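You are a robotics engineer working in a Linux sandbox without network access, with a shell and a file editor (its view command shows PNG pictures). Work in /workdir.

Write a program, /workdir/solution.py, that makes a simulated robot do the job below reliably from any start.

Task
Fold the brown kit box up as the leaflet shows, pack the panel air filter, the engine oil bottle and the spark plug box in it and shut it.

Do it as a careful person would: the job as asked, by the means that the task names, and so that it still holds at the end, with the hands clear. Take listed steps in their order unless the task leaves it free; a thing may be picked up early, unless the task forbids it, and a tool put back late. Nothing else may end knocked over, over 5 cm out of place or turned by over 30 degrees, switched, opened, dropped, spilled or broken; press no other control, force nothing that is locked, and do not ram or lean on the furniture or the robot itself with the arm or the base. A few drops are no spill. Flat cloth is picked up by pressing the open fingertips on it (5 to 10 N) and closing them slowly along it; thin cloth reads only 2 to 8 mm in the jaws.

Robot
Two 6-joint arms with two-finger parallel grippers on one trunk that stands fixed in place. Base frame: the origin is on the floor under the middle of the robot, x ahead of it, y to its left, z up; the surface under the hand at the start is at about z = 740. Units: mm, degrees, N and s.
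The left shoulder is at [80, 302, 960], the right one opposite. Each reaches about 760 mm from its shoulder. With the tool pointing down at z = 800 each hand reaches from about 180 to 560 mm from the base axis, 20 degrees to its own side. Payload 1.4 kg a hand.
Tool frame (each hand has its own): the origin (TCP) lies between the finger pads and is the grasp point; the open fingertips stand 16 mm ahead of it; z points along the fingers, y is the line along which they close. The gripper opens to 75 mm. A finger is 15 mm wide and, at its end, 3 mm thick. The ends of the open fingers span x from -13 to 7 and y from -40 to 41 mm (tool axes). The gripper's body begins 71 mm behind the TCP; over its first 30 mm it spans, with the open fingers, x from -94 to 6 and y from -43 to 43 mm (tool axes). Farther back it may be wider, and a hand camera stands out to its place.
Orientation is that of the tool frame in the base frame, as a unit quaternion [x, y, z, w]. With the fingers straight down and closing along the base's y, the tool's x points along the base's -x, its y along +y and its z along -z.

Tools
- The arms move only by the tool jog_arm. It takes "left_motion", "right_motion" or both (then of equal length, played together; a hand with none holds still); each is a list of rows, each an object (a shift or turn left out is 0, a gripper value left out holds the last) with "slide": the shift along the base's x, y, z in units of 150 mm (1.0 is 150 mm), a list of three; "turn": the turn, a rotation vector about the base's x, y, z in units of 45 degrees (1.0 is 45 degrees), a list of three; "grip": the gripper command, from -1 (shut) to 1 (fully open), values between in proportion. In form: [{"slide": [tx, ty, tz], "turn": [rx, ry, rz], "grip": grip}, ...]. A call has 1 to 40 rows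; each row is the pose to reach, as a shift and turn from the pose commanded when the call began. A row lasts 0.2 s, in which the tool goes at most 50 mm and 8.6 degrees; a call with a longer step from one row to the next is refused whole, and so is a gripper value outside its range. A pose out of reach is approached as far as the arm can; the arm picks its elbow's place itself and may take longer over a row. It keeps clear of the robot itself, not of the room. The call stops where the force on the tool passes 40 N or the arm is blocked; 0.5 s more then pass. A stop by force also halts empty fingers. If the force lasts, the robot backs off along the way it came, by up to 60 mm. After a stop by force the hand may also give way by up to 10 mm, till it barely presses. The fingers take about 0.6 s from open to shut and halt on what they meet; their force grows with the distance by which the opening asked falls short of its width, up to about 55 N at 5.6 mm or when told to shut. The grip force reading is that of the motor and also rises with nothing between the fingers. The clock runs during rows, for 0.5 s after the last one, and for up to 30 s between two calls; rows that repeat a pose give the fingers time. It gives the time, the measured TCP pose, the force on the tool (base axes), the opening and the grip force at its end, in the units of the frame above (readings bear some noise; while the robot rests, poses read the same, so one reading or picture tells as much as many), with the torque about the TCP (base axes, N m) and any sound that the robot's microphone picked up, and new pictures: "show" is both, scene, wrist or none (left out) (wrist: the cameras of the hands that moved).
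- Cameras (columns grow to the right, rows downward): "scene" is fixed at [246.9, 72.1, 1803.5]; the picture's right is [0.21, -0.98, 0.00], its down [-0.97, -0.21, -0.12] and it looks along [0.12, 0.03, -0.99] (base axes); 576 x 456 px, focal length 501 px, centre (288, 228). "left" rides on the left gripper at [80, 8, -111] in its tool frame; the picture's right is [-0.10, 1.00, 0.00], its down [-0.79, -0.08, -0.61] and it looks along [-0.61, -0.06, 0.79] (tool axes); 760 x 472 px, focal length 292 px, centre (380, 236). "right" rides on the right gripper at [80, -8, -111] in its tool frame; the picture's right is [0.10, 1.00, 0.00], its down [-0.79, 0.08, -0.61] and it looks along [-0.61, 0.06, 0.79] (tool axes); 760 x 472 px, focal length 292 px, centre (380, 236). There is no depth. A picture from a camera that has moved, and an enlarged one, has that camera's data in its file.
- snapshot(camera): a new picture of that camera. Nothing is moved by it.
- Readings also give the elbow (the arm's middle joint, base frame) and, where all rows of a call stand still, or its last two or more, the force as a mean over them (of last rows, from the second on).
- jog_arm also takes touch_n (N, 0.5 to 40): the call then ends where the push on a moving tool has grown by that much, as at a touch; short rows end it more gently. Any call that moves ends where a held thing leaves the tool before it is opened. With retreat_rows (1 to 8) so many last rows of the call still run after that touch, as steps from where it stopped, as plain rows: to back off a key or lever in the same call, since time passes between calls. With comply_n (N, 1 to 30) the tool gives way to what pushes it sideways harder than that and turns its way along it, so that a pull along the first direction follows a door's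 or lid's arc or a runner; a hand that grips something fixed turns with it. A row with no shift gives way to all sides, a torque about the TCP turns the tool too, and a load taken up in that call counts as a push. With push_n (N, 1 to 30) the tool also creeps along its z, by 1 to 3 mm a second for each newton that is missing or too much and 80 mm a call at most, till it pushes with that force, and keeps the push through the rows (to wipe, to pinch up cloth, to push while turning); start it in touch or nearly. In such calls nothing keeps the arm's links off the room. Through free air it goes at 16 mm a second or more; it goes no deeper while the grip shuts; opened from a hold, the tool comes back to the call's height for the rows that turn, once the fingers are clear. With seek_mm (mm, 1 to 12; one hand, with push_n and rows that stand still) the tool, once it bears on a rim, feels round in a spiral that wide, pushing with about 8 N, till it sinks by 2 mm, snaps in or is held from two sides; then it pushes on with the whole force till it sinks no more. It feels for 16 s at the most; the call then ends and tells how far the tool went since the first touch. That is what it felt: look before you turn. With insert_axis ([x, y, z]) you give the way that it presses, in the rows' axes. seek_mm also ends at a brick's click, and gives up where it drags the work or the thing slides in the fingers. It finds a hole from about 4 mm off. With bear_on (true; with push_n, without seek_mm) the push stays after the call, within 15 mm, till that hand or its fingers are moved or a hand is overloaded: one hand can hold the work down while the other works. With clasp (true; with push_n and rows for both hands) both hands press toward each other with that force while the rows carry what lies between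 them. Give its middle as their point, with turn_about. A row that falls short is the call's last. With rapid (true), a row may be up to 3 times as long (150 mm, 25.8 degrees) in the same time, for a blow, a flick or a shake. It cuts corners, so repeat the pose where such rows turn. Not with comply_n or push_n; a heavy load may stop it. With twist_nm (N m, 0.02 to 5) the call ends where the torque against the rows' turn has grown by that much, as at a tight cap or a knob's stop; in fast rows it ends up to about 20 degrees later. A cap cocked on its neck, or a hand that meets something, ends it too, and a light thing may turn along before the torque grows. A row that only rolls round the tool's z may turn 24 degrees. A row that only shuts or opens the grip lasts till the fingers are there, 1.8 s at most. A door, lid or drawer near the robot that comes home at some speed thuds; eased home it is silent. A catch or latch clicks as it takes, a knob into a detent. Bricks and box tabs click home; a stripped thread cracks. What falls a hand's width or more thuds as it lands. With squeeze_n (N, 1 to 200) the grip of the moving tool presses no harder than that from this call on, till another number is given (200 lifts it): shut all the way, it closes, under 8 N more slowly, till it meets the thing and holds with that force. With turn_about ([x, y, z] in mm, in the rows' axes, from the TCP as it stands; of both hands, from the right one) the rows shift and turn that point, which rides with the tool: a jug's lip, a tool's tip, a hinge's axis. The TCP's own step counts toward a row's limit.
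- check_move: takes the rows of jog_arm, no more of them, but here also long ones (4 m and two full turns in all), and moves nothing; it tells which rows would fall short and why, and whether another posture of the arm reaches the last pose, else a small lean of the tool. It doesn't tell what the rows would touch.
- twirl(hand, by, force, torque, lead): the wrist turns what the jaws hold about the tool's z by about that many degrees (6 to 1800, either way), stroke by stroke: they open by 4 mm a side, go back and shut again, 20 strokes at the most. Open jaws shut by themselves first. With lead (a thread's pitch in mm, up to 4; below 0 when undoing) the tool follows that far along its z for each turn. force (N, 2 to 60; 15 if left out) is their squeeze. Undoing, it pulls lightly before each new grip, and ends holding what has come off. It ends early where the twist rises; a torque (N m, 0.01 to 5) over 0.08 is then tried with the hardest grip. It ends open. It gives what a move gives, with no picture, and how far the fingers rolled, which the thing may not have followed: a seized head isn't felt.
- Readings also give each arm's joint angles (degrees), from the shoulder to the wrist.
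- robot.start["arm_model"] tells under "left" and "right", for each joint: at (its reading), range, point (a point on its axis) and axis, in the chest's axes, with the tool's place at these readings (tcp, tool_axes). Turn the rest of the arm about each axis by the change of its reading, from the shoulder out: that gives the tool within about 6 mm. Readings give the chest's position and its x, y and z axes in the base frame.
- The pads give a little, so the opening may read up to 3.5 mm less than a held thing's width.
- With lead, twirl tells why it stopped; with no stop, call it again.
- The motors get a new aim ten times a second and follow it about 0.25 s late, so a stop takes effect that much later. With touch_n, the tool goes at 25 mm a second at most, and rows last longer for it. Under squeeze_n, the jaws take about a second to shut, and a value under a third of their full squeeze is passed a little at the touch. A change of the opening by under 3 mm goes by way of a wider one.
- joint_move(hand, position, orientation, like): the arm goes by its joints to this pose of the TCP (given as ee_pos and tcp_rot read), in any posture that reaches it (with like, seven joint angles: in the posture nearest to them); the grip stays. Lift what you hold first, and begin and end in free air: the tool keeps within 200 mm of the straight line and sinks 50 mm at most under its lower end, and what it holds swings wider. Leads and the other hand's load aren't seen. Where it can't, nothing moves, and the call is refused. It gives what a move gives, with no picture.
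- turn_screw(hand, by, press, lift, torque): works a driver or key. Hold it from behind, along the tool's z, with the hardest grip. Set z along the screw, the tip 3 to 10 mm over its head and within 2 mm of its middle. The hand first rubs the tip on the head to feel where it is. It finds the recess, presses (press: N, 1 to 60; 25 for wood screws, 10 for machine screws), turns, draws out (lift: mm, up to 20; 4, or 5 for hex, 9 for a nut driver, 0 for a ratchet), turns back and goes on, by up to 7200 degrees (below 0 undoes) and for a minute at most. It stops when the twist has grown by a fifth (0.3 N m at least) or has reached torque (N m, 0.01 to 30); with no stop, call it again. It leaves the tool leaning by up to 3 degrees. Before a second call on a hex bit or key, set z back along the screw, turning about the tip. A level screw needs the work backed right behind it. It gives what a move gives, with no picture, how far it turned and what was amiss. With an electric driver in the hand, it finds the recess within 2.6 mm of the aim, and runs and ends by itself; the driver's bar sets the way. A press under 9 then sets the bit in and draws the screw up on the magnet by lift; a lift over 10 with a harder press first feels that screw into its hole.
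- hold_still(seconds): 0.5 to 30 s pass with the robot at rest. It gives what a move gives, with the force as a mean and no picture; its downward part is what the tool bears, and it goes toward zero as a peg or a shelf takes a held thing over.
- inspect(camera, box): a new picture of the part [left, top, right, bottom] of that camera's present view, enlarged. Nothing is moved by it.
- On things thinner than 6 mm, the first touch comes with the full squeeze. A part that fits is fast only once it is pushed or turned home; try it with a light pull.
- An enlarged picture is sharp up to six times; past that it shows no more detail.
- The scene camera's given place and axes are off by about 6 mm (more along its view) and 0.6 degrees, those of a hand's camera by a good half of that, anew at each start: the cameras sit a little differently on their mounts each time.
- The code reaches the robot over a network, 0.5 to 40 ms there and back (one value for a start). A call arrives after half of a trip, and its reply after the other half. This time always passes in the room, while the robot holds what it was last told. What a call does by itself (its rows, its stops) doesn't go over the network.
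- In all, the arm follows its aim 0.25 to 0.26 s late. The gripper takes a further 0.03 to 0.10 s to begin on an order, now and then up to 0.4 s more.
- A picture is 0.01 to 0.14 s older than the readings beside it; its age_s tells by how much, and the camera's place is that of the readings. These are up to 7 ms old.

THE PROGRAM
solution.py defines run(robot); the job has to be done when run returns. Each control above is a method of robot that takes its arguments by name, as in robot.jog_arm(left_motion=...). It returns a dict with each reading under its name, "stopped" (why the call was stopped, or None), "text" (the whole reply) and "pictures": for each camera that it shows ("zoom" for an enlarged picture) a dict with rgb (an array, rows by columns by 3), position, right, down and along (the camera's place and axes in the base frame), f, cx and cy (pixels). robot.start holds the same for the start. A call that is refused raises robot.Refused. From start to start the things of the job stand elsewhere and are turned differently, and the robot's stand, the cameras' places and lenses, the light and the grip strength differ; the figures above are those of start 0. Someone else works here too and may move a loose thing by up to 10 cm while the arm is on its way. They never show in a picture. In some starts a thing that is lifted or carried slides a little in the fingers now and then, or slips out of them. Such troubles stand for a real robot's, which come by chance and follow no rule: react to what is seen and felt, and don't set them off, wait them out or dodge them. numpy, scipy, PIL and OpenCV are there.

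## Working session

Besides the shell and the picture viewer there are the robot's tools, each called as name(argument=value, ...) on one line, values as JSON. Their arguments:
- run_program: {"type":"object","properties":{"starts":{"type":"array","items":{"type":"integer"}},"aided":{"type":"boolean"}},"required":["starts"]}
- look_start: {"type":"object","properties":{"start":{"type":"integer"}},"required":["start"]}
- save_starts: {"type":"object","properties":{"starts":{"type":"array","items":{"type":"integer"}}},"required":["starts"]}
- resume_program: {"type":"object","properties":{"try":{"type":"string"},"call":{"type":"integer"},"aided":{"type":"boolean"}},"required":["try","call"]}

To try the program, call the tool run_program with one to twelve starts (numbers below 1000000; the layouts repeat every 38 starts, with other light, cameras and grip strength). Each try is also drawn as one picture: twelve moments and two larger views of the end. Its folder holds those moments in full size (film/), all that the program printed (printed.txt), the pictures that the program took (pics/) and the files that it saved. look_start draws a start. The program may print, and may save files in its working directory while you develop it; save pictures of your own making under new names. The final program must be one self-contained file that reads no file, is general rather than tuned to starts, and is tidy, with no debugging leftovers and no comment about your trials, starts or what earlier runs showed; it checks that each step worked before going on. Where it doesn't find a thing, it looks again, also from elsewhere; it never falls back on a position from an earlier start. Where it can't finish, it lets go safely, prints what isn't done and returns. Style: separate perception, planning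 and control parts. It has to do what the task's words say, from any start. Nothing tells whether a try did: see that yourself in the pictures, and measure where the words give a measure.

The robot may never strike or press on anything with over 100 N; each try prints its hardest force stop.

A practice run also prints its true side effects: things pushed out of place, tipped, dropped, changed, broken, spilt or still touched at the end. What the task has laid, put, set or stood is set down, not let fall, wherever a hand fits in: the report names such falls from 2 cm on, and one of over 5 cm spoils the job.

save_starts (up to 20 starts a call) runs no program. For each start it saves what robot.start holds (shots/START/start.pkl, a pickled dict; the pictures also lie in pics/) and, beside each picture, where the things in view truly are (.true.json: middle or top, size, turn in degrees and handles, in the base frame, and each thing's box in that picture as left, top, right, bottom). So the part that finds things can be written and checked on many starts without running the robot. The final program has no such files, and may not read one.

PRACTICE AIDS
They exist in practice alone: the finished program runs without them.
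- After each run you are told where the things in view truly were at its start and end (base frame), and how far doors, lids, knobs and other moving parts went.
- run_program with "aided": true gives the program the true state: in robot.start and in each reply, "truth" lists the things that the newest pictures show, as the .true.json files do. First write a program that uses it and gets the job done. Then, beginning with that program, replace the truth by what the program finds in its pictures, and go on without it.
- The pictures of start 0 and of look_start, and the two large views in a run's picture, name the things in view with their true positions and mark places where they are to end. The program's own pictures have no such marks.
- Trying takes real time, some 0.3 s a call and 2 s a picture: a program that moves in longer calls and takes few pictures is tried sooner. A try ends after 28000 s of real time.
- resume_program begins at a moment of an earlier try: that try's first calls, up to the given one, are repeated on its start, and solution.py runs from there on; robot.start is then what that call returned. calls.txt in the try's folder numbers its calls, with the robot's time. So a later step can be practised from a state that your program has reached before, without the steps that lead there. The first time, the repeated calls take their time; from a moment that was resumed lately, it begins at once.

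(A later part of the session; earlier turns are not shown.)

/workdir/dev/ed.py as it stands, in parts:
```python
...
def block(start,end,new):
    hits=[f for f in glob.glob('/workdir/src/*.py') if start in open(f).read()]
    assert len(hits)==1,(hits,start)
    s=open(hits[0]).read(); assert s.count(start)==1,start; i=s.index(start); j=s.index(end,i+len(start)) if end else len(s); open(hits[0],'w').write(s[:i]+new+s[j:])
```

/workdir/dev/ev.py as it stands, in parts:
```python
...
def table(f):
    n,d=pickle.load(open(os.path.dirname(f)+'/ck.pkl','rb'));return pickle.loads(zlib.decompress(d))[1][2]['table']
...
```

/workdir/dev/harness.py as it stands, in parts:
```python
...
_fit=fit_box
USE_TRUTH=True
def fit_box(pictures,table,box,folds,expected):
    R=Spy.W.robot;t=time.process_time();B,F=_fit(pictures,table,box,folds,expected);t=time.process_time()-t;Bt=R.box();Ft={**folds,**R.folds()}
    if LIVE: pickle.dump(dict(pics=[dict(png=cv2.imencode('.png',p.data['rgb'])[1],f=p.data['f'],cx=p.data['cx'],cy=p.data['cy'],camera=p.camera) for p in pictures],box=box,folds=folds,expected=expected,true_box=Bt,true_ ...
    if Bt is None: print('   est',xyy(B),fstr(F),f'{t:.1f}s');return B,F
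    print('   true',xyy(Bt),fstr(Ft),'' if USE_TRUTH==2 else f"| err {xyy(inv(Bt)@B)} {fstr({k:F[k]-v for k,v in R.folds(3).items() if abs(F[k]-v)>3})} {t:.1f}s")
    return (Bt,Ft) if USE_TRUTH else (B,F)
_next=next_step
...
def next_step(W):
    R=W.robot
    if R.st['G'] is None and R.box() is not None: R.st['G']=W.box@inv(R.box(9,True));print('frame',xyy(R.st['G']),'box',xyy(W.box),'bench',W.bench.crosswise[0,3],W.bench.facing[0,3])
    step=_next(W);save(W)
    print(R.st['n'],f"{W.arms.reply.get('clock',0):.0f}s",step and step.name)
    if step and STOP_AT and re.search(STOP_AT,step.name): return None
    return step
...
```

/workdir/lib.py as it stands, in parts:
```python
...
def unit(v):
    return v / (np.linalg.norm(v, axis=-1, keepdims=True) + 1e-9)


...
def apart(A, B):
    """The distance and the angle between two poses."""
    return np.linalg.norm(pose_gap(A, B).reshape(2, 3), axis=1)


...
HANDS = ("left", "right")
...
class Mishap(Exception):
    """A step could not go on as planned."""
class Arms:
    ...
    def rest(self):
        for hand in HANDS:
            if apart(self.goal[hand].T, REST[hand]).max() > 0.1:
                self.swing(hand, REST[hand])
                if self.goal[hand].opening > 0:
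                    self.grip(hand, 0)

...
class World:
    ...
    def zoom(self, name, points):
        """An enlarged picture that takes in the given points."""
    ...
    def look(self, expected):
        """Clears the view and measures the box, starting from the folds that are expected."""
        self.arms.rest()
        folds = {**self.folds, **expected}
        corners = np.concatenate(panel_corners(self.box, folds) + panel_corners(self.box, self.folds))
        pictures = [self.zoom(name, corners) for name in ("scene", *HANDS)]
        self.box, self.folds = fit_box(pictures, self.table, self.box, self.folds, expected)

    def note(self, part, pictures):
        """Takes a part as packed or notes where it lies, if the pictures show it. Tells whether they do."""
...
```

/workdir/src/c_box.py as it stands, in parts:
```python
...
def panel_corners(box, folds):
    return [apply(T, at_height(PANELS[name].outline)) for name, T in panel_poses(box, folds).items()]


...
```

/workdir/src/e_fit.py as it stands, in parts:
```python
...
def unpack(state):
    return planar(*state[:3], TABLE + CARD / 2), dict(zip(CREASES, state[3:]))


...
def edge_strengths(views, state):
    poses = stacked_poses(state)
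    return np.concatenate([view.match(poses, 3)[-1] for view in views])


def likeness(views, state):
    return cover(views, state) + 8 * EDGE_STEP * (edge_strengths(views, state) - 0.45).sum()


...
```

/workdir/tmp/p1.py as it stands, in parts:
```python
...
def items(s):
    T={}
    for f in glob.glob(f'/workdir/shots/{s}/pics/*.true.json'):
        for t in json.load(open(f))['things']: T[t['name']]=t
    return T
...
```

```bash
cd /workdir; cat dev/dbg.py; cat dev/ev.py; python3 dev/dbg.py 076_26/325 079_37/343 076_37/375
```

```text
import sys;sys.path.insert(0,'/workdir/dev')
from ev import *
rows=[]
for a in sys.argv[1:]:
    r,n=a.split('/');f=f"/workdir/runs/{r.replace('_','_start')}/look_{int(n):04d}.pkl";d=look(f);V=[BoxView(p,table(f),d["box"]) for p in d['P']];B,F=one(f)[4]
    st=lambda B,F:np.r_[B[:2,3],yaw_of(B),[F[k] for k in CREASES]]
    for nm,s in (('true',st(d['true_box'],d['true_folds'])),('got',st(B,F))): builtins.print(a,nm,s[:3],[int(cover([v],s)) for v in V],[round(float(edge_strengths([v],s).mean()),2) for v in V],int(likeness(V,s)))
    builtins.print('prior',xyy(d['box']))
    ev=[cv2.resize(np.uint8(np.dstack([v.cardlike*100+130]*3).clip(0,255)),(200,140)) for v in V[:2]]
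    rows.append(np.hstack([row(d,B,F,280),np.vstack(ev)]))
stack(rows)
# ev.py glob [-a] : estimator on saved looks
import sys,os;os.environ['OMP_NUM_THREADS']=os.environ['OPENBLAS_NUM_THREADS']='1';sys.path.insert(0,'/workdir/dev')
from looks import *
import multiprocessing,zlib
cv2.setNumThreads(1)
def table(f):
    n,d=pickle.load(open(os.path.dirname(f)+'/ck.pkl','rb'));return pickle.loads(zlib.decompress(d))[1][2]['table']
def one(f):
    d=look(f)
    if d['true_box'] is None: return None
    t=time.process_time();B,F=S._fit(d['P'],table(f),d['box'],d['folds'],d['expected'])[:2];t=time.process_time()-t
    E=inv(d['true_box'])@B;return f,np.r_[E[:2,3],yaw_of(E)],{k:F[k]-d['true_folds'][k] for k in d['fresh']},t,(B,F),d['true_folds']
if __name__=='__main__':
    fs=sorted(sum((glob.glob(f'/workdir/runs/{a}.pkl' if '/' in a else f'/workdir/runs/{a}*/look_*.pkl') for a in sys.argv[1:] if a[0]!='-'),[]))
    R=[r for r in multiprocessing.Pool(2).map(one,fs,1) if r];pickle.dump(R,open('/workdir/tmp/ev.pkl','wb'))
    for f,e,F,t,_,T in R:
        bad={k:v for k,v in F.items() if abs(v)>(12 if 'rim' in k or 'inner' in k else 7 if 'ear' in k else 4)}
        if bad or abs(e[:2]).max()>2 or abs(e[2])>1 or '-a' in sys.argv: builtins.print(re.sub('.*runs/|start|look_0*|.pkl','',f),e,' '.join(f'{SHORT[k]}={T[k]:.0f}{v:+.0f}' for k,v in bad.items()))
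    E=np.array([r[1] for r in R]);builtins.print(len(R),'median',np.median(E,0).round(2).tolist(),'p90',np.percentile(abs(E),90,0).round(2).tolist(),'t',np.mean([r[3] for r in R]).round(1))
076_26/325 true [425.9  -0.3 -89.5] [76797, 43811, 50665] [0.99, 0.89, 0.91] 206298
076_26/325 got [425.7  -0.8 -89.5] [76905, 43974, 50588] [0.98, 0.87, 0.86] 204133
prior (425.3,-0.8,-89.7)
079_37/343 true [425.9  -9.3 -90.9] [47042, 36621, 30704] [0.73, 0.81, 0.83] 139201
079_37/343 got [425.5  -9.4 -90.8] [46966, 36780, 30714] [0.74, 0.78, 0.82] 138651
prior (422.3,-7.7,-88.5)
076_37/375 true [422.5  -1.3 -88.8] [37185, 43444, 44630] [0.97, 0.96, 0.93] 161457
076_37/375 got [421.7  -0.6 -88.5] [37098, 43192, 44719] [0.94, 0.92, 0.93] 158766
prior (423.4,-3.1,-89.0)
```

View /workdir/tmp/a.png

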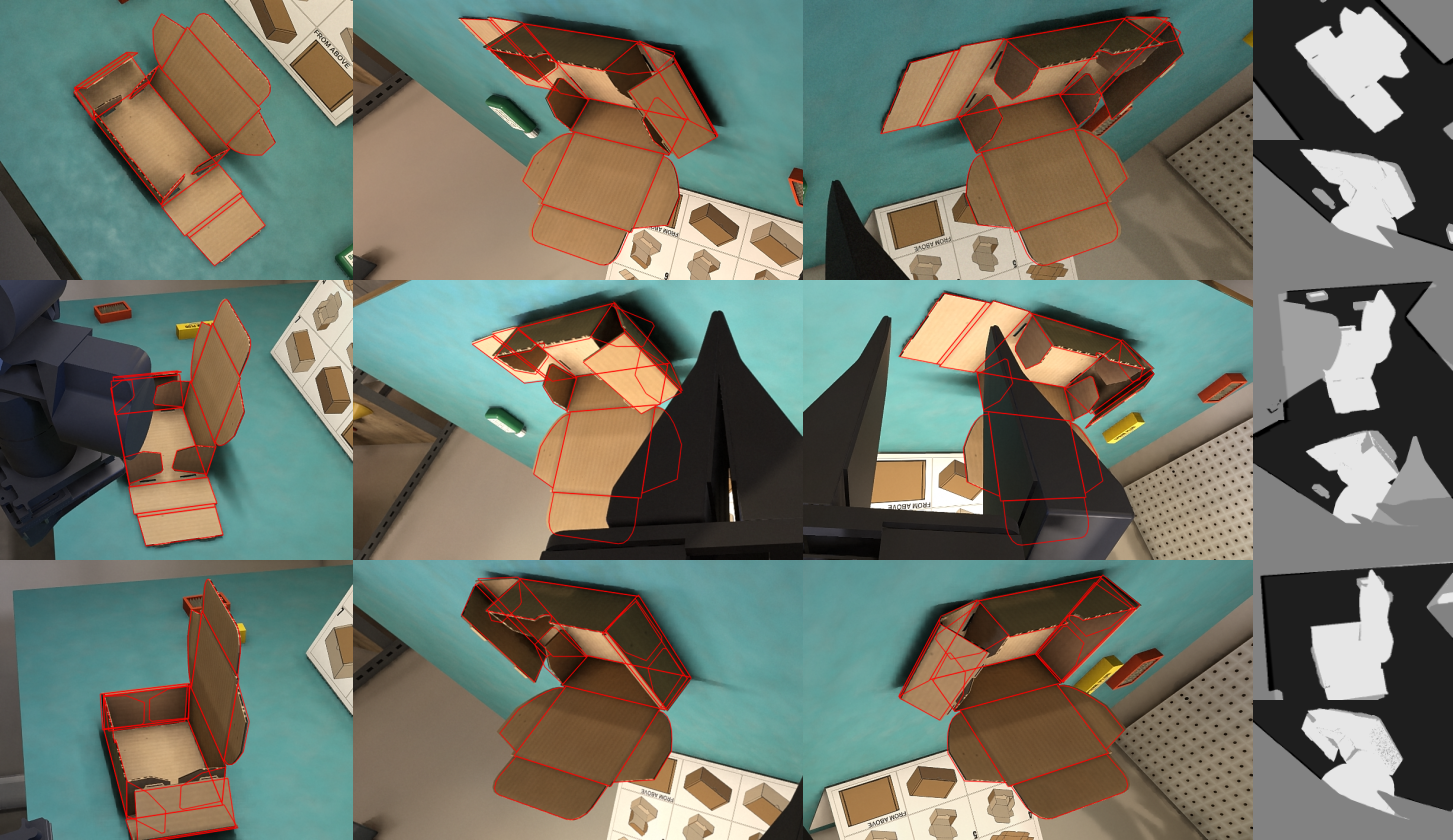

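```bash
cd /workdir; ./ed <<'E'
sub('''for name in ("front ear", "back ear", "outer", "rim", "inner")}''','''for name in ("outer", "rim", "inner", "front ear", "back ear")}''')
sub('''    """The box's pose and folds. The expected folds may have come about wholly, by half or not at all."""''','''    """The box's pose, its folds and the share of its edges that is seen.

    The expected folds may have come about wholly, by half or not at all.
    """''')
sub('''    return unpack(max(fits, key=lambda state: likeness(views, state)))''','''    state = max(fits, key=lambda each: likeness(views, each))
    return *unpack(state), edge_strengths(views, state).mean()''')
block('''    def look(self, expected):''','''    def note(self, part, pictures):''','''    def look(self, expected):
        """Clears the view and measures the box. Looks again, more widely, where it has moved or is badly seen."""
        self.arms.rest()
        for margin in (0, 40, 120, 40):
            corners = np.concatenate(panel_corners(self.box, self.folds | expected) + panel_corners(self.box, self.folds))
            corners += margin * unit(corners - corners.mean(0)) * [1, 1, 0]
            pictures = [self.zoom(name, corners) for name in ("scene", *HANDS)]
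            box, folds, seen = fit_box(pictures, self.table, self.box, self.folds, expected)
            self.box, shift = box, apart(box, self.box)[0]
            if shift < 15 and seen > 0.6:
                self.folds = folds
                return
        raise Mishap("the box isn't seen standing on the table")

''')
E
python3 - <<'E'
import re
s=open('/workdir/dev/harness.py').read()
s=s.replace("B,F=_fit(pictures,table,box,folds,expected);","B,F,Q=_fit(pictures,table,box,folds,expected);")
s=s.replace("""f'{t:.1f}s');return B,F""","""f'q{Q:.2f}');return B,F,Q""")
s=s.replace("""if abs(F[k]-v)>3})} {t:.1f}s")""","""if abs(F[k]-v)>3})} q{Q:.2f}")""")
s=s.replace("return (Bt,Ft) if USE_TRUTH else (B,F)","return (Bt,Ft,1) if USE_TRUTH else (B,F,Q)")
open('/workdir/dev/harness.py','w').write(s)
s=open('/workdir/dev/ev.py').read()
s=s.replace("B,F=S._fit(d['P'],table(f),d['box'],d['folds'],d['expected'])[:2];t=time.process_time()-t","B,F,t=S._fit(d['P'],table(f),d['box'],d['folds'],dict(sorted(d['expected'].items(),key=lambda kv:'ear' in kv[0])))")
s=s.replace("or abs(e[2])>1 or","or abs(e[2])>1 or t<0.7 or").replace("f),e,' '.join","f),e,f'q{t:.2f}',' '.join")
open('/workdir/dev/ev.py','w').write(s)
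E
./mk 'USE_TRUTH=False'; timeout 570 python3 dev/ev.py 079 076 078 080 2>&1 | tail -60
```

```text
076_18/76 [-0.1 -0.1 -0. ] q0.68 
076_18/92 [ 0.1 -0.1 -0. ] q0.65 
076_18/112 [-0.1  0.   0. ] q0.68 
076_18/133 [-0.  -0.3  0. ] q0.66 
076_18/145 [-0.2 -0.1  0. ] q0.68 
076_18/148 [-0.1 -0.1  0. ] q0.68 
076_18/151 [-0.1 -0.1  0. ] q0.68 
076_18/154 [-0.1 -0.1  0. ] q0.68 
076_18/157 [-0.1 -0.1  0. ] q0.68 
076_18/160 [-0.  -0.1  0. ] q0.68 
076_18/163 [-0.1 -0.1  0. ] q0.68 
076_18/166 [-0.1 -0.1  0. ] q0.68 
076_26/391 [ 0.6 -0.4  0.1] q0.94 Li=46+20 Lt=34-20
076_9/324 [ 0.1 -0.5  0. ] q0.92 LFe=88-20
076_9/434 [ 1.  -1.2  0.1] q0.93 Lt=34-26 Li=46+25
079_13/364 [-0.9 -0.5 -0. ] q0.76 Rt=35-36 Ri=55+34
079_37/343 [ 0.2 -0.4  0.1] q0.78 Lt=30-21 Li=68+20
079_37/396 [ 20.5  35.  -23.9] q0.14 F=92-81 LFe=88-55 B=76+5 Lo=30+43 RBe=79+28 Lt=-10+33 LBe=98-62 Li=144-76 lid=-2-5 Lw=-1+4 tuck=-1-6
079_37/404 [ 42.6 -28.7   2.9] q0.21 Ro=6+5 B=63+11 Lo=30+8 RBe=79-13 lid=-4+5 Lw=-1+10
079_37/413 [ 37.7 -18.2  -6.1] q0.22 LFe=88+8 B=63+6 RBe=79-10 lid=-5-7 Lw=-1-9
079_37/421 [ 37.5 -11.6 -12. ] q0.21 RFe=101-8 RBe=79-12 lid=-4-7
079_37/429 [ 39.3 -20.2  -3.6] q0.21 LFe=88+7 B=64+8 RBe=79-7 lid=-4-12 Lw=-1-5
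079_37/437 [ 54.3 -59.7   6.5] q0.18 F=92-8 Ro=6+9 RBe=79+18 Lw=-1-9
079_4/297 [-0.2 -1.3  0.2] q0.84 Ri=87-21 Rt=93+27
079_4/421 [ 0.1 -1.9  0.1] q0.80 Lw=89+6
079_6/320 [-0.2 -0.8  0.1] q0.86 Lt=77+13
079_6/394 [ 42.9 -31.8  18.2] q0.01 F=91+17 Ro=41+49 RBe=86+16 Rt=-10+29 Ri=132-96
079_6/404 [ 228.4 -233.1   17.4] q0.08 
079_6/416 [   8.7 -208.9   -0.3] q0.07 
079_6/428 [  10.5 -209.    -0.1] q0.08 
079_6/440 [   8.4 -208.9   -0.2] q0.08 
079_6/452 [   7.7 -208.9   -0.3] q0.08 
208 median [0.17, -0.25, 0.03] p90 [1.04, 1.21, 0.19] t 0.8
```

```bash
cd /workdir; ./ed <<'E'
sub('''            self.box, shift = box, apart(box, self.box)[0]
            if shift < 15 and seen > 0.6:
                self.folds = folds
                return
''','''            if seen > 0.45:
                self.box, shift = box, apart(box, self.box)[0]
                if shift < 15:
                    self.folds = folds
                    return
''')
E
sed -i 's|step and step.name)$|step and step.name,*([list(W.clicks.values())] if not step or "pack the p" in step.name else []))|' dev/harness.py
./mk 'USE_TRUTH=False'; cat lg; timeout 500 python3 dev/fake.py 0 2>&1 | tail -8
```

```text
#!/usr/bin/env python3
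import sys,glob,re
pat=sys.argv[1] if len(sys.argv)>1 else sorted(glob.glob('/workdir/runs/*'))[-1].split('/')[-1][:3]
show=sys.argv[2] if len(sys.argv)>2 else 'roll|wings|tuck the'
AB={'move the (\\w+) (\\w+) .*':r'park-\2','slide.*':'slide','pry the (\\w+).*':r'pry-\1','fold the (\\w+) wall up':r'\1','turn the box.*':'carry','fold the (\\w)\\w+ ears in':r'ears-\1','roll the (\\w).*':r'roll-\1','pack the \\w+ (\\w+).*':r'pack-\1','fold the wings.*':'wings','tuck the.*':'tuck'}
for d in sorted(glob.glob(f'/workdir/runs/{pat}*')):
    o='== '+d.split('/')[-1];step='';seen=set()
    for l in open(d+'/log.txt').read().split('\n'):
        m=re.match(r'(\d+) \d+s (.*)',l)
        if m:
            step=n=m[2]
            for a,b in AB.items(): n=re.sub('^'+a,b,n)
            o+=f' {m[1]}:{n}'
        elif l.startswith((' true',' est')):
            e=re.search(r'err \((.*),(.*),(.*)\) (.*) \S+s',l)
            if re.search(show,step): o+=' {'+re.sub(r' [LR][FB]e=(8[7-9]|9\d|10\d)\b','',l[5:]).strip()+'}'
            elif e and (max(abs(float(v)) for v in e.groups()[:3])>2 or re.search(r'=-?\d\d',e[4])): o+=' {'+e[0]+'}'
        elif 'hardest press' in l or l.startswith('frame') or not l: pass
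        else:
            l=re.sub(r'Trying to [^:]*: |\(the readings.*|; the commanded.*|, approached as far as the arm can','',l).strip();k=re.sub(r'[\d.]+','',l)
            o+=f' [{l[:150]}]' if k not in seen or 'click' in l else '' if 'NOTE' in l else ' [same]';seen.add(k)
    print(o)
201 347 roll the right side wall over
237 392 pack the panel air filter
251 410 pack the engine oil bottle
265 426 pack the spark plug box
279 444 fold the wings in and lower the lid
! 289 left margin 3 plate 332 [  6.9  49.9  47.2  84.6  49.5 -81.3] check:if (m<5 or pl<20) and (n,h) not in s.seen: s.seen.
303 484 tuck the flap in and shut the lid
dry ok 325 517 s
```

```bash
cd /workdir; sed -i 's|(.\*) \\S+s'"'"',l)|(.*) q\\S+'"'"',l)|' lg; grep -n "err " lg
```

```text
15:            e=re.search(r'err \((.*),(.*),(.*)\) (.*) q\S+',l)
```

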